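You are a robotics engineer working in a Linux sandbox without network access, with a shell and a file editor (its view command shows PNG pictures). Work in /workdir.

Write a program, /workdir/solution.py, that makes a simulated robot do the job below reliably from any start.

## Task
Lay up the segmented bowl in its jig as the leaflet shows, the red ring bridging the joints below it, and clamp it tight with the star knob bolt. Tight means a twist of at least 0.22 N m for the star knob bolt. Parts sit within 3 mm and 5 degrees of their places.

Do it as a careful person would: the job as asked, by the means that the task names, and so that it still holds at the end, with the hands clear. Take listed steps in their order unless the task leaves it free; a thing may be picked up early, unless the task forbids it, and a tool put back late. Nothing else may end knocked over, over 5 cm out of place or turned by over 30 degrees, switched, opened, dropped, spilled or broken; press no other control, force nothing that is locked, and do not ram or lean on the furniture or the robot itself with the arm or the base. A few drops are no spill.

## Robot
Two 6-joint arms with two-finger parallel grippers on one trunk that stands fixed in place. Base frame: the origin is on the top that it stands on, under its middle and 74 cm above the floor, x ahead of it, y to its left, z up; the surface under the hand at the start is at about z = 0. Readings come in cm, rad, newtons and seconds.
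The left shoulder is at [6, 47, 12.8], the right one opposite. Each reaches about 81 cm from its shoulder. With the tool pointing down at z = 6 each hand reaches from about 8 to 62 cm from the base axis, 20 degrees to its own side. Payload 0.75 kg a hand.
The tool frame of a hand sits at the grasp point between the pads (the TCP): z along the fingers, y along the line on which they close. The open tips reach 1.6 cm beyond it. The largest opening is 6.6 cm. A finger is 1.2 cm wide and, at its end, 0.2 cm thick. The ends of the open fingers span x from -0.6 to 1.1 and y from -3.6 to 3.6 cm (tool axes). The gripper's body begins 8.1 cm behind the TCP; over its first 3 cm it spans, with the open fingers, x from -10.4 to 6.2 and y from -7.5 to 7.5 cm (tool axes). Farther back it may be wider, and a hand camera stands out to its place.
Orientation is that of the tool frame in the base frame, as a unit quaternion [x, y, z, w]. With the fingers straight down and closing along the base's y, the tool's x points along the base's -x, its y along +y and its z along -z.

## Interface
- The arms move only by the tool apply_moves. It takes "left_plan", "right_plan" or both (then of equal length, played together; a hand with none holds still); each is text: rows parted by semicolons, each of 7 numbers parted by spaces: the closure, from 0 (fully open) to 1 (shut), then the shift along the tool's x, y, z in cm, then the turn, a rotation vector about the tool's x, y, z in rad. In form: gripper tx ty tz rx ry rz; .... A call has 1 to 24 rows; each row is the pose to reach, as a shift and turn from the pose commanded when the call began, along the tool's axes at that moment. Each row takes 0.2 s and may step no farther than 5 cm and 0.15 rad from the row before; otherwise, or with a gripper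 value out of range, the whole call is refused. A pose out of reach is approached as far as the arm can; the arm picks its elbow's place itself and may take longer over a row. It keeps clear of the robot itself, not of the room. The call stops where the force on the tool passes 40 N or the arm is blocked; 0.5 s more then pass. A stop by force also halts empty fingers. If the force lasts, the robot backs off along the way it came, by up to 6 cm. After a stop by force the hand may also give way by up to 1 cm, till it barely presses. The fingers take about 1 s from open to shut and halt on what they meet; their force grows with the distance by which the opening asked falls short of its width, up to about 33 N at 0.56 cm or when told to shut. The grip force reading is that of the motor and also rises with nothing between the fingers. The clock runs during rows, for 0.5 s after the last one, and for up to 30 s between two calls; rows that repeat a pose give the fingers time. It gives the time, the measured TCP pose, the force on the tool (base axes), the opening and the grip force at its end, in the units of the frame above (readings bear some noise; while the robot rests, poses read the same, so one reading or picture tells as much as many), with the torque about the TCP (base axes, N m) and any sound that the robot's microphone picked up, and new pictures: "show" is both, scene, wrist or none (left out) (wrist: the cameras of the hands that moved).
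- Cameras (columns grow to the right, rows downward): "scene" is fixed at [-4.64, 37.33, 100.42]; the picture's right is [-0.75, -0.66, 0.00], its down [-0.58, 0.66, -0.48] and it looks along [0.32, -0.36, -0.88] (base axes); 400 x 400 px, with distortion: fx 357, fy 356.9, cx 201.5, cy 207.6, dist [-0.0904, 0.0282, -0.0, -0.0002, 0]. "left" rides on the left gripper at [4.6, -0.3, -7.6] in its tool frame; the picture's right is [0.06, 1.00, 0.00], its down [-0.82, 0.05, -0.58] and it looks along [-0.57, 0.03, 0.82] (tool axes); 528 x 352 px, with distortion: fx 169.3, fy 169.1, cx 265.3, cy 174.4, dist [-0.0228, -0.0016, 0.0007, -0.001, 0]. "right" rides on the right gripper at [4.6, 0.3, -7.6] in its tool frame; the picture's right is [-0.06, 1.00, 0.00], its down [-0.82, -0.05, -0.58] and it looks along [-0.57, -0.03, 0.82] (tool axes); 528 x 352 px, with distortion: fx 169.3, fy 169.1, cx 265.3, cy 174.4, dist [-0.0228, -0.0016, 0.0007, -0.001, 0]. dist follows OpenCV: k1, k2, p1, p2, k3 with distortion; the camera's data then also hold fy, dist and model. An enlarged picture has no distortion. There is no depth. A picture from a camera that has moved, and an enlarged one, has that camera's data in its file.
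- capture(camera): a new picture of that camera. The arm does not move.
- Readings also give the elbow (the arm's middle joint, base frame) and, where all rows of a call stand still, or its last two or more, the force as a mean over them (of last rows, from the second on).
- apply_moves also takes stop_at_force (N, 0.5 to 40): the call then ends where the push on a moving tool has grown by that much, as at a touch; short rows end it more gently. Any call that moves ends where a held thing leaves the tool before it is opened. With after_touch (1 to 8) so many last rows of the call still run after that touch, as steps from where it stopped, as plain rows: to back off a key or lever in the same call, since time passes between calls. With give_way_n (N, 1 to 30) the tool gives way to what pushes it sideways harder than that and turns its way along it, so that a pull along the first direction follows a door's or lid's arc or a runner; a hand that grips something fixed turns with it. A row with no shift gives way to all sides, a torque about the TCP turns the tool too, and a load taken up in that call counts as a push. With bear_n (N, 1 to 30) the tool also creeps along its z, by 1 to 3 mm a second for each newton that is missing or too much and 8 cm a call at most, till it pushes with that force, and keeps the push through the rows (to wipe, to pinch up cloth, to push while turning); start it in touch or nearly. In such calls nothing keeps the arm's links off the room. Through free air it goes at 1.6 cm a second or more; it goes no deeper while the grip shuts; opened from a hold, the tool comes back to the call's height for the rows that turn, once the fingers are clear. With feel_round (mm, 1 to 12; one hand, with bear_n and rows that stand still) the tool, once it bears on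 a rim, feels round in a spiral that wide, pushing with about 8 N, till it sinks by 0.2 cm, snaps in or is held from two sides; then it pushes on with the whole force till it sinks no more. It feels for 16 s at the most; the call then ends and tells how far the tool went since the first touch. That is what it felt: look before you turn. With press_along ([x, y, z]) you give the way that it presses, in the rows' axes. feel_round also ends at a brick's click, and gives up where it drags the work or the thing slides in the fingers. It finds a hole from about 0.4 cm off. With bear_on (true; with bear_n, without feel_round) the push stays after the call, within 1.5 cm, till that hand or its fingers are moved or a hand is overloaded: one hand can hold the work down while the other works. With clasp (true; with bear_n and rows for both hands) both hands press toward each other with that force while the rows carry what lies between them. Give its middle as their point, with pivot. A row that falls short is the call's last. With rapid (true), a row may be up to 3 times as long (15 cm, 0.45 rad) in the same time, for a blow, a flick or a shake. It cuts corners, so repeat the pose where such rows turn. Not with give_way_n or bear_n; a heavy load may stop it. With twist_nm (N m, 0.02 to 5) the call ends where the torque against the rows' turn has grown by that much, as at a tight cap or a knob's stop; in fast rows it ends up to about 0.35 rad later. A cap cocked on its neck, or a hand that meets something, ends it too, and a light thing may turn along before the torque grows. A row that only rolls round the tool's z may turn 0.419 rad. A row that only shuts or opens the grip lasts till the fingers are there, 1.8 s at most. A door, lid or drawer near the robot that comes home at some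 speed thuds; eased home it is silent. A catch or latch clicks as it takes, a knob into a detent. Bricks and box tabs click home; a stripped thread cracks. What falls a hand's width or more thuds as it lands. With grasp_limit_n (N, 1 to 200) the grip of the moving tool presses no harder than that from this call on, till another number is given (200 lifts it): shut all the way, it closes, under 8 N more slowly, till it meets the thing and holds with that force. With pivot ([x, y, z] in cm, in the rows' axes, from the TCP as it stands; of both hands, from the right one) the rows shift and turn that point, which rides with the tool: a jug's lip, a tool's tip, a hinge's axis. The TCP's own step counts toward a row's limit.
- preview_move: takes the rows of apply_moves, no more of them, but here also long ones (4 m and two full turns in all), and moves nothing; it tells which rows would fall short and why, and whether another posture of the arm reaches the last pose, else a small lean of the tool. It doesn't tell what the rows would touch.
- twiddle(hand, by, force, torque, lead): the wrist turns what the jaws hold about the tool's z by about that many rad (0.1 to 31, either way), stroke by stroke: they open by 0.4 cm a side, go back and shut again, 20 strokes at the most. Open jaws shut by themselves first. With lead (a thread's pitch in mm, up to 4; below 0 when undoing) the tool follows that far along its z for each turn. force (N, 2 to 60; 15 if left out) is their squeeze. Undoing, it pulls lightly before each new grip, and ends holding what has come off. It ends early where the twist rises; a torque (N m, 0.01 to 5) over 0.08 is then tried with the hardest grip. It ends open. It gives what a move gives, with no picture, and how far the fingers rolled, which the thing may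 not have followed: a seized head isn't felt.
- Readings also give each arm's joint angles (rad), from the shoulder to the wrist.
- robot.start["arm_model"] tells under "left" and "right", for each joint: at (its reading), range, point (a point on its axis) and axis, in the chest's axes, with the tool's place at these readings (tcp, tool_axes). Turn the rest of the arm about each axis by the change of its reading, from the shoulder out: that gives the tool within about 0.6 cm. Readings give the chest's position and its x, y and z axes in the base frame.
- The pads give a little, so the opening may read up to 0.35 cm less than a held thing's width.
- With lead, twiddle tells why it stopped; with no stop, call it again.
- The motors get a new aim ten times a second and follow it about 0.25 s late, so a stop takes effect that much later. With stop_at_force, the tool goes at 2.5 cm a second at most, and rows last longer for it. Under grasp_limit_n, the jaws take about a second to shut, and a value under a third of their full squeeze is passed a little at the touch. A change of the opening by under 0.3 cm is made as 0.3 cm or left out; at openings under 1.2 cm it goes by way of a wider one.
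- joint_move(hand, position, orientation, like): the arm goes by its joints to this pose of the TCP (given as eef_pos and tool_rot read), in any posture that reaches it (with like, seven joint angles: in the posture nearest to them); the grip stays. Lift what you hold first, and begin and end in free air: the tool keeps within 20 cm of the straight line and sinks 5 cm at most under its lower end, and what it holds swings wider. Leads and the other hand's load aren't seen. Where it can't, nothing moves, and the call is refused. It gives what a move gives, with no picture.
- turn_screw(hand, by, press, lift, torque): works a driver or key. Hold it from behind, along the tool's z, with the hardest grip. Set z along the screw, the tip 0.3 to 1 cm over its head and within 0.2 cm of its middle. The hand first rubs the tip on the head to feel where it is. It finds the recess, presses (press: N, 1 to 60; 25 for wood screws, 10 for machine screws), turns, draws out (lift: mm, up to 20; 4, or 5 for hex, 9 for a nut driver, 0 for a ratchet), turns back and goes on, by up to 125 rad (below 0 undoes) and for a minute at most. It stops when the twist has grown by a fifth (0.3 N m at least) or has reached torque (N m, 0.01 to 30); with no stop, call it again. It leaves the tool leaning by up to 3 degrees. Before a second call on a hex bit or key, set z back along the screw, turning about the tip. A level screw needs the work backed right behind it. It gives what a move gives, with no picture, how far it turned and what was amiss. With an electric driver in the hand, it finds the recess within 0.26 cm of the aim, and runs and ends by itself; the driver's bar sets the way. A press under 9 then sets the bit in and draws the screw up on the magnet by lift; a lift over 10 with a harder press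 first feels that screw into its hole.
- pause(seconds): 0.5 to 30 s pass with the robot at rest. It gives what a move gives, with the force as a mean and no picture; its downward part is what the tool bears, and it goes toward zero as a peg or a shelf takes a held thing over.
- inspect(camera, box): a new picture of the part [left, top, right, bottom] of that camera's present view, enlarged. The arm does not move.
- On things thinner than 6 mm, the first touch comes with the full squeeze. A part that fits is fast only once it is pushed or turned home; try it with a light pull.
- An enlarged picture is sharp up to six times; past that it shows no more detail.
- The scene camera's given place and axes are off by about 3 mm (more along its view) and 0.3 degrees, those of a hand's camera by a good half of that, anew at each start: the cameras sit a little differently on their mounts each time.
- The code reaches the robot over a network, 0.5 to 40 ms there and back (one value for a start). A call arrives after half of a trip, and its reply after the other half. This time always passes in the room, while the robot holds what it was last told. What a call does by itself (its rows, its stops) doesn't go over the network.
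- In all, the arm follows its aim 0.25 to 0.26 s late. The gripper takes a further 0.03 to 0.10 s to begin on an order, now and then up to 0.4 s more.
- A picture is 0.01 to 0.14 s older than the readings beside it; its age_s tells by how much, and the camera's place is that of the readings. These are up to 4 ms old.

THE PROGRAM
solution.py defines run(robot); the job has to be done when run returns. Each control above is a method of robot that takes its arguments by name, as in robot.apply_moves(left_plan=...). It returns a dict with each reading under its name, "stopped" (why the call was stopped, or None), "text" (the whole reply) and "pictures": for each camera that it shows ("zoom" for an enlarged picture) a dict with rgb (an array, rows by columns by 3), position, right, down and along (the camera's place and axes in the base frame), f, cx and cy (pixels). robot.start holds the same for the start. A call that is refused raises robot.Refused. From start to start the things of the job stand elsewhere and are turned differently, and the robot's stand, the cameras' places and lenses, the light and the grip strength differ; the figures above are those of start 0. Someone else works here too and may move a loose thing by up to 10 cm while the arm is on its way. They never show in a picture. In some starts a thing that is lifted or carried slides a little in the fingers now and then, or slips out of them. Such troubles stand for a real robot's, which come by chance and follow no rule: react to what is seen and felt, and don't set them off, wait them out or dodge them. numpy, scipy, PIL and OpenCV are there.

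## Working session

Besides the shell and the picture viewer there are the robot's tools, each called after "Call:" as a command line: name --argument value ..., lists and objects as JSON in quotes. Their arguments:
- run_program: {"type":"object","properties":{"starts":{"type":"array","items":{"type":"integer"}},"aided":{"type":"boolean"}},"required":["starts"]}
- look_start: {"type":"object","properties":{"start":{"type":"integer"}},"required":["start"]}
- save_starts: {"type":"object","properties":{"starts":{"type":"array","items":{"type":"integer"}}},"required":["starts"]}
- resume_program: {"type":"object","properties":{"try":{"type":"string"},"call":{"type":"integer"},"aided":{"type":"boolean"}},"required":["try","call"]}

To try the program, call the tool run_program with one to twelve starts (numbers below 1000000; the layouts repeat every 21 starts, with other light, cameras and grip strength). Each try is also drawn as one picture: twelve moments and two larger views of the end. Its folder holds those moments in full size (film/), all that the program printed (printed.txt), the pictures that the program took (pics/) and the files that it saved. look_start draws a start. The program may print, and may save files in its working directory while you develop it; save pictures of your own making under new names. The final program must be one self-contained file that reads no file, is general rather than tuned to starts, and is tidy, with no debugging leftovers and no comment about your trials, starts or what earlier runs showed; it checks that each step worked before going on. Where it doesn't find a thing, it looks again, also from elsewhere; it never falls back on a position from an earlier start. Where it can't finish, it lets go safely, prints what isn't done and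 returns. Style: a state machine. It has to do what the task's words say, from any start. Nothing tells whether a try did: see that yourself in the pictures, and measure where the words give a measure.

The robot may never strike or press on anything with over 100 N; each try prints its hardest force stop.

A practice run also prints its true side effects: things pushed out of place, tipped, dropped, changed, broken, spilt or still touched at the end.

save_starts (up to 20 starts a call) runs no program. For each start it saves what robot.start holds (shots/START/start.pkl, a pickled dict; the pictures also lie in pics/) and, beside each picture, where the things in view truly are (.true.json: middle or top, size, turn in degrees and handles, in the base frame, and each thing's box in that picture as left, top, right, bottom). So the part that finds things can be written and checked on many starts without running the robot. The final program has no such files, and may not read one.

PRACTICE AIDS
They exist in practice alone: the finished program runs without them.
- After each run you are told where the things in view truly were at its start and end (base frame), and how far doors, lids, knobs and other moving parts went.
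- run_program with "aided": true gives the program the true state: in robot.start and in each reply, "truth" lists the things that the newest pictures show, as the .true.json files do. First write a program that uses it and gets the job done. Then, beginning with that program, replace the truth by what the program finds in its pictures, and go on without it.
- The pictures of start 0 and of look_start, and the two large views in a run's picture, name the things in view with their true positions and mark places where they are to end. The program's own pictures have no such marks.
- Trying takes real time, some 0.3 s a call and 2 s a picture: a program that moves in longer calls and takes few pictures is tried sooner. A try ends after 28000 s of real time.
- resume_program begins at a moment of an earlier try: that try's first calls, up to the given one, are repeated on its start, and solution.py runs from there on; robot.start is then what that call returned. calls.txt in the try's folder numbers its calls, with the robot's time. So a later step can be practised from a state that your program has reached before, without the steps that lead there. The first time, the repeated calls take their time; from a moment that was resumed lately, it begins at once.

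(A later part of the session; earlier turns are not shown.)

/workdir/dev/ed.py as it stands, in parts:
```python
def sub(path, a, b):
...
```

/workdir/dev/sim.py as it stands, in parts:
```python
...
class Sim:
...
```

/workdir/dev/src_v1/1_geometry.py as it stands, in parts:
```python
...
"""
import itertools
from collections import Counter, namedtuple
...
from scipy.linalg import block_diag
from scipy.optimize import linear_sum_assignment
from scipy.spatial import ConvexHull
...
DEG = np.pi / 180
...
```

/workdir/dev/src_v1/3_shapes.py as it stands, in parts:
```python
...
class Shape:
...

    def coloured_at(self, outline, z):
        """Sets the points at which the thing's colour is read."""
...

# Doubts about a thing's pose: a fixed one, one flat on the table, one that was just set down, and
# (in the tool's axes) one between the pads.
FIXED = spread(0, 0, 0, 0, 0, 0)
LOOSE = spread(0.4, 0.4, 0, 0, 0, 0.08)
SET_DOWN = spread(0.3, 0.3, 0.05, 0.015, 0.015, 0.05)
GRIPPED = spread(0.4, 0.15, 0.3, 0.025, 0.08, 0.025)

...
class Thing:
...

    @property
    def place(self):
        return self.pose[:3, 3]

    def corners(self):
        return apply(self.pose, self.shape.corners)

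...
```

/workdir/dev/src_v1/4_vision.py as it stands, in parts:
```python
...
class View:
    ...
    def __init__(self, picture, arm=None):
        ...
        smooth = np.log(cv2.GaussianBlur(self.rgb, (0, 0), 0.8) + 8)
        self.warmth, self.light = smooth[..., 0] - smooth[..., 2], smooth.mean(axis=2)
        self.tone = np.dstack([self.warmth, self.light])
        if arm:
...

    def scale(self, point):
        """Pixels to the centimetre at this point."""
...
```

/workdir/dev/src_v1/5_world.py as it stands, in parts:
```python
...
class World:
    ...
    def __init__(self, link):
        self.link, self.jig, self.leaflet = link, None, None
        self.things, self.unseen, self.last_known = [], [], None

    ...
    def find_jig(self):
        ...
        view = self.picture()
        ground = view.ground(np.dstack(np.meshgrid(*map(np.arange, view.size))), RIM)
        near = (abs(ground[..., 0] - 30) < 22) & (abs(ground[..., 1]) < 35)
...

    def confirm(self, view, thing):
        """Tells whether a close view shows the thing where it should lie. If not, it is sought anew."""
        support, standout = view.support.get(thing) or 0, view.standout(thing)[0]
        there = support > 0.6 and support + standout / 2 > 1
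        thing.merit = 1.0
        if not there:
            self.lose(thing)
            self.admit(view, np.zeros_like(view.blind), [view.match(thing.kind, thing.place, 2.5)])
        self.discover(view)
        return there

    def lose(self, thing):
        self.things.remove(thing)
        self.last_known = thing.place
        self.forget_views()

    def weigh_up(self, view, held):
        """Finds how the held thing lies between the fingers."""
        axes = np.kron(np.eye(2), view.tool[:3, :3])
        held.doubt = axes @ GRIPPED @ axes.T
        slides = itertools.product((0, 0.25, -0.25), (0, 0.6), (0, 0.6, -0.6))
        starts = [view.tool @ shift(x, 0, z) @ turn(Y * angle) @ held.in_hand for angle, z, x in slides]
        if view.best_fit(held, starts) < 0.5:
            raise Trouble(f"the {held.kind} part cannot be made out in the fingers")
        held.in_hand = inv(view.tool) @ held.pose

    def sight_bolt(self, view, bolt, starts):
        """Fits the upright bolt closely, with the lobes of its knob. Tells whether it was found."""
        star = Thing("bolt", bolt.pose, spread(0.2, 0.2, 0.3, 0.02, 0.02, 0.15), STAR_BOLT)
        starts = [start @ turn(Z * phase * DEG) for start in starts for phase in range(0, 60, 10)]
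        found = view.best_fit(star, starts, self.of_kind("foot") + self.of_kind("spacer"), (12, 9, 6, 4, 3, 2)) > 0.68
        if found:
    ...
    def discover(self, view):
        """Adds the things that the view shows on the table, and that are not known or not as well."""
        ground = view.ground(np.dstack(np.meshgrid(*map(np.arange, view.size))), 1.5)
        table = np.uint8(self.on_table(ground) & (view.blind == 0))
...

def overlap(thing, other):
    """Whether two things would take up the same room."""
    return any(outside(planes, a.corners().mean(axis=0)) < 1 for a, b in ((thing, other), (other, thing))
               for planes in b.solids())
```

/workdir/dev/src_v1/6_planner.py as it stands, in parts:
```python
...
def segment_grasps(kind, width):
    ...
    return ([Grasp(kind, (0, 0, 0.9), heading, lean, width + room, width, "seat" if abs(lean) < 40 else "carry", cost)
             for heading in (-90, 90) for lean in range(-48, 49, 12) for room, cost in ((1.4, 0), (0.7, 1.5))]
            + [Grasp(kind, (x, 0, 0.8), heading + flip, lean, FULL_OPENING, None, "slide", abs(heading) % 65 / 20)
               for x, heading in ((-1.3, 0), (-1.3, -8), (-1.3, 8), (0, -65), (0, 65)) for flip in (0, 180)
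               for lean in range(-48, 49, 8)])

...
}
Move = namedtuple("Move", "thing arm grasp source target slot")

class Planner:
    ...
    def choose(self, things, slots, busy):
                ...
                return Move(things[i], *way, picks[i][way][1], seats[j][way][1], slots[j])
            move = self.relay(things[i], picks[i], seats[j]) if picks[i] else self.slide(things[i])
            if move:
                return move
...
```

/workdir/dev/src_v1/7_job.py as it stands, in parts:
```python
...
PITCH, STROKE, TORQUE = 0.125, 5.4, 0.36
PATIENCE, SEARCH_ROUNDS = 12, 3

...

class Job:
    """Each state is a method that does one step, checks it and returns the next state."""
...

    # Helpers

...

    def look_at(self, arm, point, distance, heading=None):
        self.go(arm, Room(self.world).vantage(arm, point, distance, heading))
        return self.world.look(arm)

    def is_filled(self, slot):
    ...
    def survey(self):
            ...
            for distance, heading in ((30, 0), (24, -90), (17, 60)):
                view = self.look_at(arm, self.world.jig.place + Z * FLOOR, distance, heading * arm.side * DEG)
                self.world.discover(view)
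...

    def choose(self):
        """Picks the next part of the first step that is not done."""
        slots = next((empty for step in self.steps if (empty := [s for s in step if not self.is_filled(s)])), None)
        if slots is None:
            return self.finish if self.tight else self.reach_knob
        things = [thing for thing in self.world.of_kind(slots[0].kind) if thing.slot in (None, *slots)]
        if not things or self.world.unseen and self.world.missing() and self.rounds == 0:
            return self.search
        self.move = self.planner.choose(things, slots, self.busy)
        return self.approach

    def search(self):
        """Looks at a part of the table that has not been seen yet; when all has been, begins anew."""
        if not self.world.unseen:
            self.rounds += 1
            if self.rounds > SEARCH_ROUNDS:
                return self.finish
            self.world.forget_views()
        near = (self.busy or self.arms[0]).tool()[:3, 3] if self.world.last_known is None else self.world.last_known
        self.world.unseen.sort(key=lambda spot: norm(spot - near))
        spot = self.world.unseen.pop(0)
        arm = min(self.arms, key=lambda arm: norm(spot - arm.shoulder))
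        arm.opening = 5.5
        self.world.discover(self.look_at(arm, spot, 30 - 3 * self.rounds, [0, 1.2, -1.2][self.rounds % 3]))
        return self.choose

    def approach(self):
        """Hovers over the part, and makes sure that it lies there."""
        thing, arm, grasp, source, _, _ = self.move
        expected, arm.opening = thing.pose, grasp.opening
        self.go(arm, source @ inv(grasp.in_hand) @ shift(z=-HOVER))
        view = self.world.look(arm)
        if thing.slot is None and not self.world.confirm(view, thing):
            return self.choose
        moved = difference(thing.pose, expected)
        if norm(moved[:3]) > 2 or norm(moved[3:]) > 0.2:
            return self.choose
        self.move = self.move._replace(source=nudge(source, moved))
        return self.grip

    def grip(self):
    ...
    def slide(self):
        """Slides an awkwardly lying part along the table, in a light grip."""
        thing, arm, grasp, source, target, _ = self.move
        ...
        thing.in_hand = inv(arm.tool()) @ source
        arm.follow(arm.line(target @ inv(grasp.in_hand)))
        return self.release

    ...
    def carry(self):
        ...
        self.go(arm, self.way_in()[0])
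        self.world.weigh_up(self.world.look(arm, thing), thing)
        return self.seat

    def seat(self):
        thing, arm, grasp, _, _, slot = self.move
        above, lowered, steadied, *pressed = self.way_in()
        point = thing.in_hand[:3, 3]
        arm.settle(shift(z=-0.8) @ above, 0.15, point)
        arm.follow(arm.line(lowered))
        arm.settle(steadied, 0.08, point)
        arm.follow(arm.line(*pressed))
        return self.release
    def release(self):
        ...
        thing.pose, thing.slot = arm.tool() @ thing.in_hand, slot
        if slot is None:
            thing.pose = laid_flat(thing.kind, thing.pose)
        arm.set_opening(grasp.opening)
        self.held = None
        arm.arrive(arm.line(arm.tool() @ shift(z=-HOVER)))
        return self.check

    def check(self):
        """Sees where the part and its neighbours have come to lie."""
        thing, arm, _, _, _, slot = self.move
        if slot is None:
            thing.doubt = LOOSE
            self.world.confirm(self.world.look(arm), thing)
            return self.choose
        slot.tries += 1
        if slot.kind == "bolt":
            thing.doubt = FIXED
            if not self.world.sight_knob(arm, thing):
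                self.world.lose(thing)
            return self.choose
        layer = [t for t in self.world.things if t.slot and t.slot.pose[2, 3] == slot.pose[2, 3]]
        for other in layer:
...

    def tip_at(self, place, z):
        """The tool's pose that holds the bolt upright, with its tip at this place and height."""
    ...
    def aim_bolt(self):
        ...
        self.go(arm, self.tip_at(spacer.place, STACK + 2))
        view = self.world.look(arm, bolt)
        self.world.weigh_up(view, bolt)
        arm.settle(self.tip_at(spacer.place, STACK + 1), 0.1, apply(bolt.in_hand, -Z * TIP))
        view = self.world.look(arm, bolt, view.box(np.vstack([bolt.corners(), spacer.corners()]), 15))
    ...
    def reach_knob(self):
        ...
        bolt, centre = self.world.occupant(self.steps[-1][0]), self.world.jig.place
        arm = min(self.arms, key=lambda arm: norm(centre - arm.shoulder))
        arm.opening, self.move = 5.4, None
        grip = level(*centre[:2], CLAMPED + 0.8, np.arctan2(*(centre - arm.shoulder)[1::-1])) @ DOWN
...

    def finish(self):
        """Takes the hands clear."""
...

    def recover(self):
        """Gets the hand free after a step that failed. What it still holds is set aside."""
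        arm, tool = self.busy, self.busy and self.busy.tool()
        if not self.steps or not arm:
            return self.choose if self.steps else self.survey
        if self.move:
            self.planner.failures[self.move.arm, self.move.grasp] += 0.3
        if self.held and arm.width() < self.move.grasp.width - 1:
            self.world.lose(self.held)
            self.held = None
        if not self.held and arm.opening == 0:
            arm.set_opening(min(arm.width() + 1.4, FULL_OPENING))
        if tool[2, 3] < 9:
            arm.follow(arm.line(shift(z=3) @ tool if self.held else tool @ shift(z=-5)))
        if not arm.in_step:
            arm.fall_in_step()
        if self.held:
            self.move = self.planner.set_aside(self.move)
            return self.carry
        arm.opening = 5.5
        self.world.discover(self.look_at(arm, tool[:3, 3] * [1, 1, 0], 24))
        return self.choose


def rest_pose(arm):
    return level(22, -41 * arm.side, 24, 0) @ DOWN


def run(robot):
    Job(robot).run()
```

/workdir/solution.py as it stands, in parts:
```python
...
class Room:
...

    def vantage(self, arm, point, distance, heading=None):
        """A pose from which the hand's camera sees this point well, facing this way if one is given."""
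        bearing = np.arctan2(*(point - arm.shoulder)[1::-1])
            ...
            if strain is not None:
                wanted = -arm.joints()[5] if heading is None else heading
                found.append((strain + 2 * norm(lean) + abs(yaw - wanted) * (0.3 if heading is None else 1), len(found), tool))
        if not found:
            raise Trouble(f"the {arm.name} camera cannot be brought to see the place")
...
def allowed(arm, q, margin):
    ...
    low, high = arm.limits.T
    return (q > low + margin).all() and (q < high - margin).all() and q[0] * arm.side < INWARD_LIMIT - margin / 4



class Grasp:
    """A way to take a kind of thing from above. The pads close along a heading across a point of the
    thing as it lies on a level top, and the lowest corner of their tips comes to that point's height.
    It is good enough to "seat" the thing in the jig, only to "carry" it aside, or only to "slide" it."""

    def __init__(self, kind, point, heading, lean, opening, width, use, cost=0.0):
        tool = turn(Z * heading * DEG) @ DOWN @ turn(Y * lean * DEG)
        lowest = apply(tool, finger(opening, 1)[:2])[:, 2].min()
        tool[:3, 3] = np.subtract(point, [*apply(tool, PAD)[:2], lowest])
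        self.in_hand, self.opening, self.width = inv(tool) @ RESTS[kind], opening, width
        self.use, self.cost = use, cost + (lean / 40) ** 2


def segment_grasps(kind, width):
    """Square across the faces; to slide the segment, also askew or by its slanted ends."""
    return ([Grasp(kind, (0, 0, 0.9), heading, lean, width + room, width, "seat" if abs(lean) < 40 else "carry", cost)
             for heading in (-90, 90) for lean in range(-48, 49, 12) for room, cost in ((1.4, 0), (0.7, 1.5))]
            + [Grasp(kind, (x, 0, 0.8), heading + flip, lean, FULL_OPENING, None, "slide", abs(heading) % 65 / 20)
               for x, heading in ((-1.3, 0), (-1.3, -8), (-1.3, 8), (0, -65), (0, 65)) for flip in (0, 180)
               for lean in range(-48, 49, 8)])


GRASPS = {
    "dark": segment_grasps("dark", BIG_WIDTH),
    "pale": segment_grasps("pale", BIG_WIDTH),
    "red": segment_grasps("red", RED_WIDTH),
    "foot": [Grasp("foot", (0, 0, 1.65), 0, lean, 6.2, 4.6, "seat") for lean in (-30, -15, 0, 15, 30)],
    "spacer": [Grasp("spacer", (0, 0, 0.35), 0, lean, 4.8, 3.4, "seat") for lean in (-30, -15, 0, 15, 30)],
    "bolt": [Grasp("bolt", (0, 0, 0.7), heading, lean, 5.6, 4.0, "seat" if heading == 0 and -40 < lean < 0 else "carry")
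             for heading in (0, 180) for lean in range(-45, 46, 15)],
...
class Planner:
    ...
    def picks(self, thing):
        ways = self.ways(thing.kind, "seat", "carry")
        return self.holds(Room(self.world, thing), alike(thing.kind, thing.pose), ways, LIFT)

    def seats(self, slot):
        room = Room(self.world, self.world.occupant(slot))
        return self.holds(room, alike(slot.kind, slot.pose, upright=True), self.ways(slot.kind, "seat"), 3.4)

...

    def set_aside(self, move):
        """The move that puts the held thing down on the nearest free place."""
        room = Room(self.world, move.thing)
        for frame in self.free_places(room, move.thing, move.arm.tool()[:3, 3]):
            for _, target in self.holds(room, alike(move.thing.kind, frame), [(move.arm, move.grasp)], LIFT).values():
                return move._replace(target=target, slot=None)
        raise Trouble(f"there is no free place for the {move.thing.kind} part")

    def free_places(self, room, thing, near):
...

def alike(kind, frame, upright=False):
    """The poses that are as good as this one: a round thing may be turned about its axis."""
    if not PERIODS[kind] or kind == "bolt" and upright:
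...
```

```bash
cd /workdir; python - <<'E'
import sys; sys.path.insert(0,'dev')
from ed import sub
# ---- shapes
sub(3,'''    def coloured_at(self''','''    def filling(self):
        """Some points spread through the thing's bulk."""
        points = np.random.default_rng(0).uniform(self.corners.min(axis=0), self.corners.max(axis=0), (2000, 3))
        return points[np.min([outside(planes, points) for _, planes in self.solids], axis=0) < 0][:90]

    def coloured_at(self''')
sub(3,'''LOOSE = spread(0.4, 0.4, 0, 0, 0, 0.08)
''','''LOOSE = spread(0.4, 0.4, 0, 0, 0, 0.08)
ASTRAY = spread(0.4, 0.4, 0.3, 0.15, 0.15, 0.15)
''')
sub(3,'''# Doubts about a thing's pose: a fixed one, one flat on the table, one that was just set down, and
# (in the tool's axes) one between the pads.''','''# Doubts about a thing's pose: a fixed one, one flat on the table, one that lies anyhow, one that was
# just set down, and (in the tool's axes) one between the pads.''')
sub(3,'''    def corners(self):
        return apply''','''    @property
    def astray(self):
        return self.doubt is ASTRAY

    def corners(self):
        return apply''')
# ---- vision
sub(4,'''        self.warmth, self.light = smooth[..., 0] - smooth[..., 2], smooth.mean(axis=2)
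''','''        self.colour, self.warmth, self.light = smooth, smooth[..., 0] - smooth[..., 2], smooth.mean(axis=2)
''')
sub(4,'''    def scale(self, point):''','''    def plan(self, z):
        """The point at this level that each pixel shows."""
        return self.ground(np.dstack(np.meshgrid(*map(np.arange, self.size))), z)

    def scale(self, point):''')
sub(5,"ground = view.ground(np.dstack(np.meshgrid(*map(np.arange, view.size))), RIM)","ground = view.plan(RIM)")
sub(5,"ground = view.ground(np.dstack(np.meshgrid(*map(np.arange, view.size))), 1.5)","ground = view.plan(1.5)")
s=open('src/5_world.py').read()
s+='''

# Parts that have fallen or were knocked can lie anyhow. Several views vote on which bits of the room
# hold the part's colour, and the poses that gather the most votes are fitted to the edges.

VOXEL = 0.4
UPS = unit(np.array([(np.sin(tilt) * x, np.sin(tilt) * y, np.cos(tilt)) for tilt in np.arange(0, 91, 15) * DEG
                     for x, y in polygon(1, max(1, 4 * round(6 * np.sin(tilt))))]))
TILTS = [rot(unit(np.cross(up, Z)) * np.arccos(up[2])) for up in UPS]
ATTITUDES = np.array([rot(Z * yaw) @ tilt for yaw in np.arange(0, 360, 15) * DEG for tilt in TILTS])
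SAME_COLOUR = [{"red"}, {"dark", "foot"}, {"pale", "block"}, {"spacer", "jig", "bolt"}]


def may_be(kind, red, green, blue):
    """Which colours, given as logarithms against the table's, a face of this kind can have."""
    redder, yellower = red - green, green - blue
    if kind == "red":
        return redder > 0.43
    if kind in ("dark", "foot"):
        return (redder > np.maximum(0.13, 0.8 * yellower)) & (redder < 0.45) & (green < 0.58)
    if kind == "pale":
        return (redder < 0.25) & (red - blue > 0.12) & ((green > 0.55) | (yellower > np.maximum(0.16, 1.2 * redder)))
    return (red - blue < 0.15) & (green > 0.4 if kind == "spacer" else abs(green) > 0.2)


def votes_of(world, view, kind, points):
    """For each point: 1 where the view shows this kind's colour and nothing known explains it, 0 where
    something does or the point is not in view, and -1 where it shows another colour."""
    ground = view.plan(0)
    table = np.uint8(world.on_table(ground) & (view.blind == 0))
    unexplained = np.ones_like(table)
    for thing in world.all():
        view.paint(table, thing)
        if any({kind, thing.kind} <= group for group in SAME_COLOUR) or thing is world.leaflet:
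            view.paint(unexplained, thing, 0)
    colour = view.colour - np.median(view.colour[table > 0], axis=0)
    votes = np.where(may_be(kind, *np.moveaxis(colour, -1, 0)), unexplained, -1.0)
    pixels = view.project(points)
    return sample(np.float32(votes), pixels) * view.open_to(pixels)


def likely_poses(world, views, kind, near):
    """The poses near this place in which a thing of this kind gathers the most votes."""
    corner, counts = np.r_[near[:2] - 18, -6], np.int32(np.array([36, 36, 21]) / VOXEL)
    points = corner + VOXEL * np.moveaxis(np.indices(counts), 0, -1)
    room = (points[..., 2] > 0) & world.on_table(points) & (abs(points - corner - [18, 18, 8]) < [15, 15, 9]).all(axis=-1)
    for thing in (world.jig, *world.things):
        for planes in thing.solids():
            box = room & ((points > thing.corners().min(axis=0)) & (points < thing.corners().max(axis=0))).all(axis=-1)
            room[box] = outside(planes, points[box]) > -0.1
    votes = np.full(counts, -1.5, np.float32)
    votes[room] = np.mean([votes_of(world, view, kind, points[room]) for view in views], axis=0)
    bulk = SHAPES[kind].filling()
    middle = bulk.mean(axis=0)
    centres = np.argsort(gaussian_filter(votes.clip(0), 0.3 * bulk.std(axis=0).max() / VOXEL + 1), axis=None)[-500:]
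    found = []
    for axes in ATTITUDES:
        offsets = np.int32(np.round((bulk - middle) @ axes.T / VOXEL)) @ [counts[1] * counts[2], counts[2], 1]
        merits = votes.take(centres[:, None] + offsets, mode="clip").mean(axis=1)
        found.append((merits.max(), pose(axes, points.reshape(-1, 3)[centres[merits.argmax()]] - axes @ middle)))
    return [frame for merit, frame in sorted(found, key=lambda item: -item[0])[:120] if merit > 0]


def find_stray(world, views, kind, near):
    """A thing of this kind that lies anyhow near this place and is not yet known, or None."""
    others = [thing for thing in (world.jig, *world.things) if norm((thing.place - near)[:2]) < 25]
    strays = [Thing(kind, frame, ASTRAY) for frame in likely_poses(world, views, kind, near)]
    for reaches, kept in (((5, 3, 2), 15), ((4, 3, 2), 15), ((2,), 15)):
        for stray in strays:
            stray.merit = np.mean([view.fit([stray], others, reaches)[0] or 0.4 for view in views])
        strays = sorted(strays, key=lambda stray: -stray.merit)[:kept]
    return next((stray for stray in strays if stray.merit > 0.6 and not any(overlap(stray, t, -0.3) for t in others)), None)
'''
s=s.replace('''def overlap(thing, other):
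    """Whether two things would take up the same room."""
    return any(outside(planes, a.corners().mean(axis=0)) < 1 for''','''def overlap(thing, other, margin=1.0):
    """Whether two things would take up the same room."""
    return any(outside(planes, a.corners().mean(axis=0)) < margin for''')
open('src/5_world.py','w').write(s)
sub(1,"from scipy.optimize","from scipy.ndimage import gaussian_filter\nfrom scipy.optimize")
E
cat > dev/t36.py <<'E'
from t35 import *
def test(ids,pick):
    vs=[mk(S[i])[0] for i in ids]; W=mk(S[ids[-1]])[1]; Ws=[mk(S[i])[1] for i in ids]
    first=[p for k,p,s in S[ids[0]]['things'] if s]; t=min(W.things,key=lambda t:norm(t.place-first[pick][:3,3])); W.things.remove(t)
    t0=time.time(); ps=likely_poses(W,vs,t.kind,t.place+[3,2,0]); t1=time.time()
    r=find_stray(W,vs,t.kind,t.place+[3,2,0]); t2=time.time()
    def err(p):
        d=min((difference(t.pose,p@f) for f in (np.eye(4),turn(X*np.pi))),key=lambda d:norm(d[3:])); return np.r_[norm(d[:3]),norm(d[3:])/DEG if t.kind in SEGMENTS else np.arccos(abs(p[2,2]))/DEG].round(2)
    print(ids,t.kind,len(ps),[err(p) for p in ps[:3]],r and (round(r.merit,2),err(r.pose)),round(t1-t0,1),round(t2-t1,1))
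test([54,73,92],0); test([129,147,163],0);test([129,147,163],2); test([236,252,268],0); test([236,252,268],3); test([236,252,268],5); test([315,344,360],-1);test([315,344,360],-3); test([400,420],-1)
E
cd dev; python t36.py
```

```text
[54, 73, 92] dark 120 [array([ 1.16, 89.77]), array([ 1.78, 93.51]), array([0.33, 0.56])] (np.float64(0.98), array([0.14, 2.48])) 1.0 4.4
[129, 147, 163] pale 120 [array([ 1.13, 66.4 ]), array([0.6 , 0.12]), array([  1.02, 165.19])] (np.float64(0.95), array([0.13, 0.84])) 0.8 4.1
[129, 147, 163] dark 120 [array([  1.84, 111.88]), array([  1.85, 129.13]), array([  1.84, 120.13])] (np.float64(0.96), array([0.08, 0.62])) 0.8 5.1
[236, 252, 268] pale 120 [array([ 2.45, 74.94]), array([ 2.25, 74.92]), array([ 2.29, 76.12])] None 0.6 3.7
[236, 252, 268] pale 120 [array([ 2.26, 90.92]), array([ 2.62, 79.84]), array([ 2.27, 76.2 ])] (np.float64(0.63), array([ 2.31, 77.16])) 1.0 4.5
[236, 252, 268] dark 120 [array([ 1.96, 93.69]), array([ 1.96, 89.83]), array([  1.87, 102.18])] (np.float64(0.68), array([ 2.05, 88.4 ])) 0.6 4.0
[315, 344, 360] red 120 [array([  0.59, 157.34]), array([  0.49, 132.27]), array([  0.56, 124.28])] (np.float64(0.96), array([0.07, 0.55])) 0.7 4.4
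[315, 344, 360] dark 0 [] None 0.8 0.7
[400, 420] red 120 [array([  2.13, 107.92]), array([  2.29, 116.77]), array([  1.84, 127.52])] (np.float64(0.7), array([  0.93, 107.62])) 0.5 3.3
```

```bash
cd /workdir; python - <<'E'
import sys; sys.path.insert(0,'dev')
from ed import sub
# ---- world
sub(5,"for tilt in np.arange(0, 91, 15) * DEG","for tilt in np.arange(0, 121, 15) * DEG")
sub(5,"stray.merit > 0.6 and","stray.merit > 0.72 and")
sub(5,"self.things, self.unseen, self.last_known = [], [], None","self.things, self.lost, self.unseen = [], [], []")
s=open('src/5_world.py').read()
a=s.index("    def confirm(self"); b=s.index("    def weigh_up(self")
s=s[:a]+'''    def confirm(self, view, thing):
        """Tells whether a close view shows the thing where it should lie, or else well enough nearby."""
        def is_there(support):
            return support > 0.6 and (thing.astray or support + view.standout(thing)[0] / 2 > 1)

        there = is_there(view.support.get(thing) or 0)
        if not there and not thing.astray:
            start = view.match(thing.kind, thing.place, 2.5)[1].pose
            there = is_there(view.best_fit(thing, [start], reaches=(4, 3, 2)) - 0.2)
        thing.merit = 1.0
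        self.discover(view)
        if not there:
            self.lose(thing)
        return there

    def lose(self, thing):
        if thing in self.things:
            self.things.remove(thing)
            self.lost.append(thing)

    def review(self, views, things):
        """Sees anew how these parts sit in the jig. One that does not show there counts as lost."""
        for thing in things:
            others, before, thing.doubt = [t for t in self.all() if t is not thing], thing.pose, SET_DOWN
            clear = [view for view in views if len(view.visible_edges([thing], others)[0][0]) > 30]
            if clear and max(view.best_fit(thing, [thing.pose, before], others) for view in clear) < 0.55:
                thing.pose = before
                self.lose(thing)
            thing.doubt = FIXED

'''+s[b:]
s=s.replace('''        """Finds how the held thing lies between the fingers."""''','''        """Finds how the held thing lies between the fingers. Tells whether it could."""''')
s=s.replace('''        if view.best_fit(held, starts) < 0.5:
            raise Trouble(f"the {held.kind} part cannot be made out in the fingers")
        held.in_hand = inv(view.tool) @ held.pose
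''','''        found = view.best_fit(held, starts) > 0.5
        if found:
            held.in_hand = inv(view.tool) @ held.pose
        return found
''')
open('src/5_world.py','w').write(s)

# ---- planner
sub(6,'''    def vantage(self, arm, point, distance, heading=None):
        """A pose from which the hand's camera sees this point well, facing this way if one is given."""''',
'''    def vantage(self, arm, point, distance, heading=None, side=None):
        """A pose from which the hand's camera sees this point well, facing this way or aslant from this
        side if one is given."""''')
sub(6,'''                wanted = -arm.joints()[5] if heading is None else heading
                found.append((strain + 2 * norm(lean) + abs(yaw - wanted) * (0.3 if heading is None else 1), len(found), tool))
''','''                strain += 0.3 * abs(yaw + roll) if heading is None else abs(yaw - heading)
                slant = unit(tool[:3, :3] @ (arm.mount[:3, 3] - sight))[:2]
                strain += 2 * norm(lean) if side is None else 6 * norm(slant - polygon(0.45, 1, side))
                found.append((strain, len(found), tool))
''')
sub(6,"        found = []\n        for yaw, lean","        found, roll = [], arm.joints()[5]\n        for yaw, lean")
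sub(6,'''margin / 4



class Grasp:
    """A way to take a kind of thing from above. The pads close along a heading across a point of the
    thing as it lies on a level top, and the lowest corner of their tips comes to that point's height.
    It is good enough to "seat" the thing in the jig, only to "carry" it aside, or only to "slide" it."""

    def __init__(self, kind, point, heading, lean, opening, width, use, cost=0.0):
        tool = turn(Z * heading * DEG) @ DOWN @ turn(Y * lean * DEG)
        lowest = apply(tool, finger(opening, 1)[:2])[:, 2].min()
        tool[:3, 3] = np.subtract(point, [*apply(tool, PAD)[:2], lowest])
        self.in_hand, self.opening, self.width = inv(tool) @ RESTS[kind], opening, width
        self.use, self.cost = use, cost + (lean / 40) ** 2
''','''margin / 4


class Grasp:
    """A way to take a kind of thing from above. The pads close along a heading across a point of the
    thing as it lies on a level top, and the lowest corner of their tips comes to that point's height.
    It is good enough to "seat" the thing in the jig, only to "carry" it aside, or only to "slide" it.
    A thing that stands on edge (rolled by that angle) is taken to "tip" it, and let go half way over."""

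    def __init__(self, kind, point, heading, lean, opening, width, use, cost=0.0, rolled=0):
        tool = turn(Z * heading * DEG) @ DOWN @ turn(Y * lean * DEG)
        lowest = apply(tool, finger(opening, 1)[:2])[:, 2].min()
        tool[:3, 3] = np.subtract(point, [*apply(tool, PAD)[:2], lowest])
        self.in_hand, self.opening, self.width = inv(tool) @ on_edge(kind, rolled), opening, width
        self.use, self.cost = use, cost + (lean / 40) ** 2
        self.ending = inv(RESTS[kind]) @ shift(z=0.2 * bool(rolled)) @ on_edge(kind, rolled / 2)


def on_edge(kind, angle):
    """The pose of a thing on a level top, when it is rolled up from lying flat by this angle."""
    frame = turn(Y * angle * DEG) @ RESTS[kind]
    corners = apply(frame, SHAPES[kind].corners)
    return shift(-corners[:, 0].mean(), 0, -corners[:, 2].min()) @ frame if angle else frame


def tip_grasps(kind, height, thickness):
    return [Grasp(kind, (0, 0, height - 1.2), heading, lean, thickness + 1.6, thickness, "tip", 2, rolled)
            for rolled in (-90, 90) for heading in (-90, 90) for lean in range(-45, 46, 15)]
''')
sub(6,'''               for lean in range(-48, 49, 8)])
''','''               for lean in range(-48, 49, 8)] + tip_grasps(kind, width, RING))
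''')
sub(6,'''4.8, 3.4, "seat") for lean in (-30, -15, 0, 15, 30)],''','''4.8, 3.4, "seat") for lean in (-30, -15, 0, 15, 30)]
    + tip_grasps("spacer", 3.4, SPACER),''')
sub(6,'''        ways = self.ways(thing.kind, "seat", "carry")
        return self.holds(Room(self.world, thing), alike(thing.kind, thing.pose), ways, LIFT)
''','''        ways = self.ways(thing.kind, "seat", "carry", *["tip"] * thing.astray)
        return self.holds(Room(self.world, thing), alike(thing.kind, thing.pose, thing.astray), ways, LIFT)
''')
sub(6,'''    def set_aside(self, move):
        """The move that puts the held thing down on the nearest free place."""
        room = Room(self.world, move.thing)
        for frame in self.free_places(room, move.thing, move.arm.tool()[:3, 3]):
            for _, target in self.holds(room, alike(move.thing.kind, frame), [(move.arm, move.grasp)], LIFT).values():
                return move._replace(target=target, slot=None)
        raise Trouble(f"there is no free place for the {move.thing.kind} part")
''','''    def clear_away(self, thing):
        """A move that takes a thing that is astray or in the way, and lays it flat on the table."""
        for way, (_, source) in cheapest(self.picks(thing), 1).items():
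            return self.set_aside(Move(thing, *way, source, None, None))
        move = self.slide(thing)
        if move is None:
            raise Trouble(f"the {thing.kind} part lies where the fingers cannot get at it")
        return move

    def set_aside(self, move):
        """The move that puts the thing down, in the same grasp, on a free place nearby."""
        thing, arm, grasp = move[:3]
        room, options = Room(self.world, thing), []
        for tried, frame in enumerate(self.free_places(room, thing, thing.place)):
            poses = [flat @ grasp.ending for flat in alike(thing.kind, frame)]
            options += self.holds(room, poses, [(arm, grasp)], LIFT).values()
            cost, target = min(options, key=lambda option: option[0], default=(np.inf, None))
            if cost - grasp.cost / 2 - self.failures[arm, grasp] < 0.1 + tried / 100:
                break
        if not options:
            raise Trouble(f"there is no free place for the {thing.kind} part")
        return move._replace(target=target, slot=None)
''')
sub(6,'''def alike(kind, frame, upright=False):
    """The poses that are as good as this one: a round thing may be turned about its axis."""
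    if not PERIODS[kind] or kind == "bolt" and upright:''','''def alike(kind, frame, spun=False):
    """The poses that are as good as this one: a round thing may be spun about its axis. (The bolt's
    pose on the table tells which side is up, so it is spun only if asked.)"""
    if not PERIODS[kind] or kind == "bolt" and spun:''')
sub(6,"upright=True","spun=True")
E
python - <<'E'
s=open('/workdir/src/7_job.py').read()
a=s.index("class Job:"); b=s.index("    # Helpers")
s=s[:a]+'''def covers(thing, slot):
    """Whether a thing in the jig lies on top of this slot."""
    offset = thing.place - slot.pose[:3, 3]
    return thing.slot.pose[2, 3] > slot.pose[2, 3] and (thing.kind not in SEGMENTS or norm(offset[:2]) < 5)


class Job:
    """Each state is a method that does one step, checks it and returns the next state."""

    def __init__(self, robot):
        self.link = Link(robot)
        self.arms = [Arm(self.link, name) for name in ("left", "right")]
        self.world = World(self.link)
        self.planner = Planner(self.world, self.arms)
        self.steps, self.move, self.held, self.busy = [], None, None, None
        self.troubles, self.rounds, self.knob_heights, self.tight = 0, 0, [], False

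    def run(self):
        state = self.survey
        while state:
            try:
                state = state()
            except (Trouble, ArithmeticError, ValueError, cv2.error) as trouble:
                print(f"{state.__name__}: {trouble}")
                self.troubles += 1
                last_chances = {PATIENCE + 3: self.let_go, PATIENCE + 4: self.finish, PATIENCE + 5: None}
                state = last_chances.get(self.troubles, self.recover)
        self.report()

    def report(self):
        undone = Counter(slot.kind for slot in itertools.chain(*self.steps)
                         if not (thing := self.world.occupant(slot)) or slot.miss(thing) > 0.3)
        for kind, count in undone.items():
            print(f"Not done: {count} {kind} part(s) not in place.")
        print("The bolt is tight." if self.tight else "Not done: the bowl is not clamped.")

'''+s[b:]
s=s.replace('''    def look_at(self, arm, point, distance, heading=None):
        self.go(arm, Room(self.world).vantage(arm, point, distance, heading))
        return self.world.look(arm)
''','''    def look_at(self, arm, point, distance, **wishes):
        self.go(arm, Room(self.world).vantage(arm, point, distance, **wishes))
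        return self.world.look(arm)

    def nearer_arm(self, point):
        return min(self.arms, key=lambda arm: norm(point - arm.shoulder))

    def seated(self):
        return [thing for thing in self.world.things if thing.slot]

    def over_jig(self, thing):
        return thing.place[2] > 2 and norm((thing.place - self.world.jig.place)[:2]) < 15
''')
s=s.replace("distance, heading * arm.side * DEG)","distance, heading=heading * arm.side * DEG)")
a=s.index("    def choose(self)"); b=s.index("    def approach(self)")
s=s[:a]+'''    def choose(self):
        """Picks the next part of the first step that is not done, once nothing lies in its way."""
        world, self.move = self.world, None
        if self.tight or self.troubles > PATIENCE or self.link.readings["time"] > TIME_LIMIT:
            return self.finish
        if self.is_filled(self.steps[-1][0]):
            return self.reach_knob
        world.lost = [thing for thing in world.lost if world.missing()[thing.kind] or self.over_jig(thing)]
        if world.lost:
            return self.examine
        slots = next(empty for step in self.steps if (empty := [s for s in step if not self.is_filled(s)]))
        in_the_way = [t for t in world.things if t.astray or t.slot and any(covers(t, slot) for slot in slots)]
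        things = [thing for thing in world.of_kind(slots[0].kind) if thing.slot in (None, *slots)]
        if in_the_way:
            self.move = self.planner.clear_away(max(in_the_way, key=lambda thing: thing.place[2]))
        elif not things or world.unseen and world.missing() and self.rounds == 0:
            return self.search
        else:
            self.move = self.planner.choose(things, slots, self.busy)
        return self.approach

    def search(self):
        """Looks at a part of the table that has not been seen yet; when all has been, begins anew."""
        world = self.world
        if not world.unseen:
            self.rounds += 1
            world.lost = [Thing(kind, world.jig.pose) for kind in world.missing() if kind in GRASPS]
            world.forget_views()
            return self.choose if self.rounds <= SEARCH_ROUNDS else self.finish
        near = (self.busy or self.arms[0]).tool()[:3, 3]
        world.unseen.sort(key=lambda spot: norm(spot - near))
        spot = world.unseen.pop(0)
        arm = self.nearer_arm(spot)
        arm.opening = 5.5
        world.discover(self.look_at(arm, spot, 30 - 3 * self.rounds, heading=[0, 1.2, -1.2][self.rounds % 3]))
        return self.choose

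    def examine(self):
        """Looks from three sides where a part was lost. Near the jig, also sees what it has upset."""
        world, lost = self.world, self.world.lost.pop()
        top = max((thing.corners()[:, 2].max() for thing in self.seated()), default=0) * self.over_jig(lost)
        place, arm = np.r_[lost.place[:2], max(top, 1.5)], self.nearer_arm(lost.place)
        self.troubles, arm.opening = min(self.troubles + 1, PATIENCE + 2), FULL_OPENING
        views = [self.look_at(arm, place, 21, side=self.troubles + 2.1 * i) for i in range(3)]
        if lost.kind == "bolt" and self.over_jig(lost) and world.sight_knob(arm, lost):
            lost.slot, lost.doubt = self.steps[-1][0], FIXED
            world.things.append(lost)
        stray = world.missing()[lost.kind] and find_stray(world, views, lost.kind, place)
        if stray:
            self.adopt(stray)
        if self.over_jig(lost):
            world.review(views, [t for t in self.seated() if not any(covers(o, t.slot) for o in self.seated())])
        for view in views:
            world.discover(view)
        if world.missing()[lost.kind] and not world.unseen:
            world.forget_views()
        return self.choose

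    def adopt(self, stray):
        """Takes in a part that was found again: in or near its slot, flat on the table, or astray."""
        flat = laid_flat(stray.kind, stray.pose)
        slots = [slot for slot in itertools.chain(*self.steps[:-1])
                 if slot.kind == stray.kind and not self.world.occupant(slot) and slot.miss(stray) < 0.9]
        if slots:
            stray.slot, stray.doubt = slots[0], FIXED
        elif abs(apply(flat, stray.shape.corners) - stray.corners()).max() < 0.45:
            stray.pose, stray.doubt = flat, LOOSE
        stray.merit = 1.0
        self.world.things.append(stray)

'''+s[b:]
s=s.replace('''        self.world.weigh_up(self.world.look(arm, thing), thing)
        return self.seat
''','''        if not self.world.weigh_up(self.world.look(arm, thing), thing) and slot:
            raise Trouble(f"the {thing.kind} part cannot be made out in the fingers")
        return self.seat
''')
s=s.replace('''        thing, arm, grasp, _, _, slot = self.move
        above, lowered, steadied, *pressed = self.way_in()
        point = thing.in_hand[:3, 3]
        arm.settle(shift(z=-0.8) @ above, 0.15, point)
        arm.follow(arm.line(lowered))
        arm.settle(steadied, 0.08, point)
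''','''        """Sets the part down: with care in a slot, straight down on the table."""
        thing, arm, _, _, _, slot = self.move
        above, lowered, steadied, *pressed = self.way_in()
        if slot:
            arm.settle(shift(z=-0.8) @ above, 0.17, thing.in_hand[:3, 3])
            arm.follow(arm.line(lowered))
            arm.settle(steadied, 0.09, thing.in_hand[:3, 3])
''')
a=s.index("        if slot is None:\n            thing.doubt = LOOSE"); b=s.index("    def tip_at(self")
s=s[:a]+'''        if slot is None:
            thing.doubt = LOOSE
            self.planner.failures[arm, grasp] += 0.15
            self.world.confirm(self.world.look(arm), thing)
            return self.choose
        slot.tries += 1
        layer = [other for other in self.seated() if other.slot.pose[2, 3] == slot.pose[2, 3]]
        if slot.kind == "bolt":
            thing.doubt = FIXED
            support = {thing: float(self.world.sight_knob(arm, thing))}
        else:
            for other in layer:
                other.doubt = SET_DOWN
            support = self.world.look(arm).support
        for other in layer:
            other.doubt = FIXED
            if (support.get(other) or 0.5) < (0.6 if other is thing else 0.3):
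                self.world.lose(other)
        return self.choose

'''+s[b:]
s=s.replace('''        """Sees where the part and its neighbours have come to lie."""
        thing, arm, _, _, _, slot = self.move''','''        """Sees where the part and its neighbours have come to lie."""
        thing, arm, grasp, _, _, slot = self.move''')
s=s.replace('''        view = self.world.look(arm, bolt)
        self.world.weigh_up(view, bolt)
''','''        view = self.world.look(arm, bolt)
        self.world.weigh_up(view, bolt)
''')
s=s.replace('''        arm = min(self.arms, key=lambda arm: norm(centre - arm.shoulder))
        arm.opening, self.move = 5.4, None''','''        arm = self.nearer_arm(centre)
        arm.opening = 5.4''')
a=s.index("    def finish(self)"); b=s.index("def rest_pose")
s=s[:a]+'''    def recover(self):
        """Gets the hand free after a step that failed. What it still holds is set aside."""
        arm, move = self.busy, self.move
        if arm:
            if self.held:
                self.held.pose = arm.tool() @ self.held.in_hand
                if arm.width() < move.grasp.width - 1:
                    self.held = None
            if not self.held and arm.opening == 0:
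                arm.set_opening(min(arm.width() + 1.4, FULL_OPENING))
            self.back_out(arm)
        if move:
            self.planner.failures[move.arm, move.grasp] += 0.3
            if self.held:
                self.move = self.planner.set_aside(move)
                return self.carry
            self.world.lose(move.thing)
        return self.choose if self.steps else self.survey

    def back_out(self, arm):
        """Raises the hand, and what it holds, clear of the things round it."""
        tool = arm.tool()
        lowest = self.held.corners()[:, 2].min() if self.held else tool[2, 3] - 1.6
        tops = [thing.corners()[:, 2].max() for thing in (self.world.jig, *self.world.things)
                if thing is not self.held and norm((thing.place - tool[:3, 3])[:2]) < 11]
        rise = max(tops + [2]) + 1.5 - lowest
        if rise > 0:
            arm.follow(arm.line(shift(z=rise) @ tool if self.held else tool @ shift(z=-rise / max(-tool[2, 2], 0.6))))
        if not arm.in_step:
            arm.fall_in_step()

    def let_go(self):
        """Lowers what is still held till it touches, and lets it go."""
        if self.held:
            arm, tool, self.held = self.busy, self.busy.tool(), None
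            with contextlib.suppress(Trouble):
                arm.follow(arm.line(shift(z=2 - tool[2, 3]) @ tool), stop_at_force=12)
            arm.set_opening(min(arm.width() + 1.4, FULL_OPENING))
            arm.follow(arm.line(tool))
        return self.finish

    def finish(self):
        """Takes the hands clear."""
        if self.busy:
            self.park(self.busy)


'''+s[b:]
s=s.replace("PATIENCE, SEARCH_ROUNDS = 12, 3","PATIENCE, SEARCH_ROUNDS, TIME_LIMIT = 30, 3, 1600")
s=s.replace("support = {thing: float(self.world.sight_knob(arm, thing))}","support = {thing: 1.0 if self.world.sight_knob(arm, thing) else 0.1}")
open('/workdir/src/7_job.py','w').write(s)
s=open('/workdir/src/1_geometry.py').read().replace("import itertools","import contextlib\nimport itertools"); open('/workdir/src/1_geometry.py','w').write(s)
E
cd /workdir; ./build.sh src/*.py dev/logwrap.py; python -m pyflakes solution.py 2>&1 | head; cd dev; cat > t37.py <<'E'
# clear_away on made-up strays
from t35 import *
from sim import Sim
R=Sim(0); J=Job(R); W=J.world; d=S[268]; W.jig=Thing('jig',d['jig'],FIXED); W.leaflet=Thing('leaflet',d['leaf'],FIXED); base=[Thing(k,p,FIXED) for k,p,s in d['things']]; j=W.jig.place
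for name,kind,p in [('side long',"red",level(20,20,0,.3)@on_edge('red',90)),('side short',"dark",level(42,-25,0,1.3)@on_edge('dark',-90)),('spacer',"spacer",level(22,-25,0,1.3)@on_edge('spacer',90)),
    ('floor mid','red',level(j[0],j[1],1.6,.5)@RESTS['red']),('floor wall','red',level(j[0]+3,j[1],1.6,0)@RESTS['red']),('floor side','red',level(j[0]+1,j[1],1.6,.3)@on_edge('red',90)),('lean rim','red',level(j[0]-11,j[1]+1,0,0)@on_edge('red',-40)),('end','red',level(22,20,3,0)@turn(X*67*DEG)),
    ('bolt','bolt',level(j[0],j[1]+4,9,0)@turn(Y*90*DEG)@turn(Z*1.))]:
    t=Thing(kind,p,ASTRAY); W.things=base+[t]; t0=time.time()
    try: m=J.planner.clear_away(t); print(name,m.arm.name,m.grasp.use,(m.source@inv(m.grasp.in_hand))[:3,2],m.target[:3,3],m.target[:3,2],(m.target@inv(m.grasp.in_hand))[:3,2],round(time.time()-t0,1))
    except Trouble as e: print(name,e,round(time.time()-t0,1))
for a in J.arms:
  for s in range(3): T=Room(W).vantage(a,j+Z*5,21,side=1+2.1*s); print(unit((T@a.mount)[:3,3]-j-Z*5),T[:3,3])
E
python t37.py
```

```text
1929 solution.py
python3.13: No module named pyflakes
side long left tip [ 0. -0. -1.] [20.   21.    2.04] [0.   0.71 0.71] [ 0.    0.71 -0.71] 0.0
side short right tip [ 0. -0. -1.] [ 35.   -24.     2.11] [0.   0.71 0.71] [ 0.    0.71 -0.71] 0.1
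spacer right tip [-0.33  0.09 -0.94] [ 23.43 -27.36   1.4 ] [-0.54  0.45  0.71] [-0.54  0.45 -0.71] 0.3
floor mid right seat [ 0.  0. -1.] [ 32. -21.   1.] [0. 0. 1.] [ 0.  0. -1.] 0.1
floor wall the red part lies where the fingers cannot get at it 0.1
floor side right tip [ 0. -0. -1.] [ 32.   -21.     2.04] [0.   0.71 0.71] [ 0.    0.71 -0.71] 0.1
lean rim the red part lies where the fingers cannot get at it 0.7
end left seat [-0.    0.82 -0.57] [23. 21.  1.] [0. 0. 1.] [ 0.18  0.1  -0.98] 0.1
bolt right carry [-0.13  0.29 -0.95] [23.    6.    1.85] [-0.99  0.    0.13] [-0.  0. -1.] 0.2
[0.19 0.41 0.89] [33.76  1.2  15.09]
[-0.47 -0.    0.88] [26.77 -4.1  16.95]
[0.06 0.03 1.  ] [32.13 -3.35 17.66]
[0.12 0.34 0.93] [32.67 -5.83 18.14]
[-0.47  0.06  0.88] [26.58 -9.33 17.06]
[ 0.25 -0.36  0.9 ] [36.92 -9.   16.93]
```

```bash
cd /workdir; python - <<'E'
import sys; sys.path.insert(0,'dev')
from ed import sub
sub(6,'''        move = self.slide(thing)
        if move is None:
            raise Trouble(f"the {thing.kind} part lies where the fingers cannot get at it")
        return move
''','''        return self.drag(thing)

    def drag(self, thing):
        """A move in which the shut fingertips bear on a thing and draw it out of a corner."""
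        room, options = Room(self.world, thing), []
        column = thing.shape.filling().mean(axis=0) @ thing.pose[:3, :3].T + thing.place + np.outer(np.arange(0, 5, 0.05), Z)
        top = column[np.argmax(np.min([outside(planes, column) for planes in thing.solids()], axis=0) > 0)]
        targets = [shift(*step) @ thing.pose for radius in (1, 2, 3.5) for step in polygon(radius, 12)]
        around = room.points[room.points[:, 2] > thing.corners()[:, 2].min() + 0.4, :2]
        target = max(targets, key=lambda frame: min(
            norm(around - corner[:2], axis=1).min() for corner in apply(frame, thing.shape.samples[::4, :3])))
        for yaw, lean in itertools.product(range(0, 360, 45), (0, 20, 40)):
            grasp = copy.copy(FINGERTIPS)
            grasp.in_hand = inv(level(*top, yaw * DEG) @ DOWN @ turn(Y * lean * DEG) @ shift(-0.25, 0, -1.6)) @ thing.pose
            ways = self.holds(room, [thing.pose], [(arm, grasp) for arm in self.arms], 0)
            options += [(cost + lean / 50, way) for way, (cost, _) in self.holds(room, [target], ways, 0).items()]
        if not options:
            raise Trouble(f"the {thing.kind} part lies where the fingers cannot get at it")
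        return Move(thing, *min(options, key=lambda option: option[0])[1], thing.pose, target, None)
''')
sub(6,'''Move = namedtuple(''','''FINGERTIPS = Grasp("dark", (0, 0, RING), 0, 0, 0, None, "slide")
Move = namedtuple(''')
sub(6,'''            move = self.relay(things[i], picks[i], seats[j]) if picks[i] else self.slide(things[i])
''','''            if things[i].slot:
                return self.clear_away(things[i])
            move = self.relay(things[i], picks[i], seats[j]) if picks[i] else self.slide(things[i])
''')
sub(6,'''for room, cost in ((1.4, 0), (0.7, 1.5))]
''','''for room, cost in ((1.4, 0), (0.7, 1.5))]
            + [Grasp(kind, (0, y, 1.35), heading, lean, width + 0.6, width, "carry", 4)
               for heading in (-90, 90) for lean in (-30, 0, 30) for y in (-0.8, 0.8)]
''')
sub(1,"import contextlib\n","import contextlib\nimport copy\n")
sub(7,'''        """Slides an awkwardly lying part along the table, in a light grip."""''','''        """Slides an awkwardly lying part along, in a light grip or under the fingertips."""''')
sub(7,'''        arm.follow(arm.line(target @ inv(grasp.in_hand)))
''','''        press = shift(z=0 if grasp.opening else -0.45)
        arm.follow(arm.line(*(press @ frame @ inv(grasp.in_hand) for frame in (source, target))))
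''')
sub(7,'''        if slot is None:
            thing.pose = laid_flat(thing.kind, thing.pose)
''','''        thing.doubt = FIXED if slot else ASTRAY
        if not slot and (grasp.use != "slide" or not self.over_jig(thing)):
            thing.pose, thing.doubt = laid_flat(thing.kind, thing.pose), LOOSE
''')
sub(7,'''            thing.doubt = LOOSE
            self.planner.failures[arm, grasp] += 0.15''','''            self.planner.failures[arm, grasp] += 0.15''')
sub(7,'''            thing.doubt = FIXED
            support = {thing''','''            support = {thing''')
E
cd dev; python t37.py | head -9; python t24.py 2 4 7 11 12 13
```

```text
side long left tip [ 0. -0. -1.] [20.   21.    2.04] [0.   0.71 0.71] [ 0.    0.71 -0.71] 0.0
side short right tip [ 0. -0. -1.] [ 35.   -24.     2.11] [0.   0.71 0.71] [ 0.    0.71 -0.71] 0.1
spacer right tip [-0.33  0.09 -0.94] [ 23.43 -27.36   1.4 ] [-0.54  0.45  0.71] [-0.54  0.45 -0.71] 0.2
floor mid right seat [ 0.  0. -1.] [ 32. -21.   1.] [0. 0. 1.] [ 0.  0. -1.] 0.1
floor wall right slide [ 0.  0. -1.] [31.03 -6.98  2.6 ] [0. 0. 1.] [ 0.  0. -1.] 0.2
floor side right tip [ 0. -0. -1.] [ 32.   -21.     2.04] [0.   0.71 0.71] [ 0.    0.71 -0.71] 0.1
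lean rim right slide [-0. -0. -1.] [17.03 -5.98  1.79] [-0.64  0.    0.77] [-0. -0. -1.] 0.1
end left seat [-0.    0.82 -0.57] [23. 21.  1.] [0. 0. 1.] [ 0.18  0.1  -0.98] 0.1
bolt right carry [-0.13  0.29 -0.95] [23.    6.    1.85] [-0.99  0.    0.13] [-0.  0. -1.] 0.2
2 [31. -6.] 6 dR0 dR24 dR24 dL32sl*6,23>6,23 dL36*6,23>38,9 dL0 pL0 pR0 pR0 pR24 rR0 rR12 rR12 rR0 rR12 rL0 rR0 rR12
4 [27. -3.] 10 dR0 dR12 dR0 dL12 pL0 pL0 pR12 pR24sl*7,-32>13,-29 pR0 rR0 rL0 rL0 rL0*29,3>35,9 rL0 rL0*29,3>35,9 rL0 rL0*29,3>35,9 rL0 rL0*29,3>35,9 rL0 rL0*29,3>35,9 rL0 rL0*29,3>35,9 rL0 rL0*29,3>35,9 rL0 rL0*29,3>35,9 rL0 rL0*29,3>35,9 rL0 rL0*29,3>35,9 rL0 rL0*29,3>35,9 rL0 rL0*29,3>35,9 rL0 rL0*29,3>35,9 rL0 rL0*29,3>35,9 rL0 rL0*29,3>35,9
7 [27.  3.] 11 dR0 dR12 dL12 dL32sl*3,18>9,18 dL24*9,18>17,15 dL0 pL0 pL12 pR12 pR24sl*7,-24>7,-24 pR24 rR12 rR12 rL0 rL0*29,9>29,18 rL0 rL0*29,9>29,18 rL0 rL0*29,9>29,18 rL0 rL0*29,9>29,18 rL0 rL0*29,9>29,18 rL0 rL0*29,9>29,18 rL0 rL0*29,9>29,18 rL0 rL0*29,9>29,18 rL0 rL0*29,9>29,18 rL0 rL0*29,9>29,18 rL0 rL0*29,9>29,18 rL0 rL0*29,9>29,18 rL0 rL0*29,9>29,18 rL0 rL0*29,9>29,18
11 [32.  3.] 12 dR0 dR0 dL0 dL12 pR0 pR0 pL12 pL12 rL0 rL0*27,6>20,12 rL0 rL0*27,6>20,12 rL0 rL0*27,6>20,12 rL0 rL0*27,6>20,12 rL0 rL0*27,6>20,12 rL0 rL0*27,6>20,12 rL0 rL0*27,6>20,12 rL0 rL0*27,6>20,12 rL0 rL0*27,6>20,12 rL0 rL0*27,6>20,12 rL0 rL0*27,6>20,12 rL0 rL0*27,6>20,12 rL0 rL0*27,6>20,12 rL0 rL0*27,6>20,12 rL0 rL0*27,6>20,12 rL0 rL0*27,6>20,12 rL0
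12 [33. -3.] 11 dR0 dR12 dL0 dL12 pL0 pL0 pR0 pR0 rR0 rR12 rR12 rL0 rR0*27,-1>20,6 rR0 rR0*27,-1>20,6 rR0 rR0*27,-1>20,6 rR0 rR0*27,-1>20,6 rR0 rR0*27,-1>20,6 rR0 rR0*27,-1>20,6 rR0 rR0*27,-1>20,6 rR0 rR0*27,-1>20,6 rR0 rR0*27,-1>20,6 rR0 rR0*27,-1>20,6 rR0 rR0*27,-1>20,6 rR0 rR0*27,-1>20,6 rR0 rR0*27,-1>20,6 rR0 rR0*27,-1>20,6 rR0 rR0*27,-1>20,6
13 [31.  3.] 10 dR0 dL0 dL0 dR16sl*8,-27>8,-27 dR12 pR12 pR12 pL12 pR24 rR0 rR0 rR0 rL0 rL0*33,9>32,18 rL0 rL0*33,9>32,18 rL0 rL0*33,9>32,18 rL0 rL0*33,9>32,18 rL0 rL0*33,9>32,18 rL0 rL0*33,9>32,18 rL0 rL0*33,9>32,18 rL0 rL0*33,9>32,18 rL0 rL0*33,9>32,18 rL0 rL0*33,9>32,18 rL0 rL0*33,9>32,18 rL0 rL0*33,9>32,18 rL0 rL0*33,9>32,18 rL0 rL0*33,9>32,18 rL0
```

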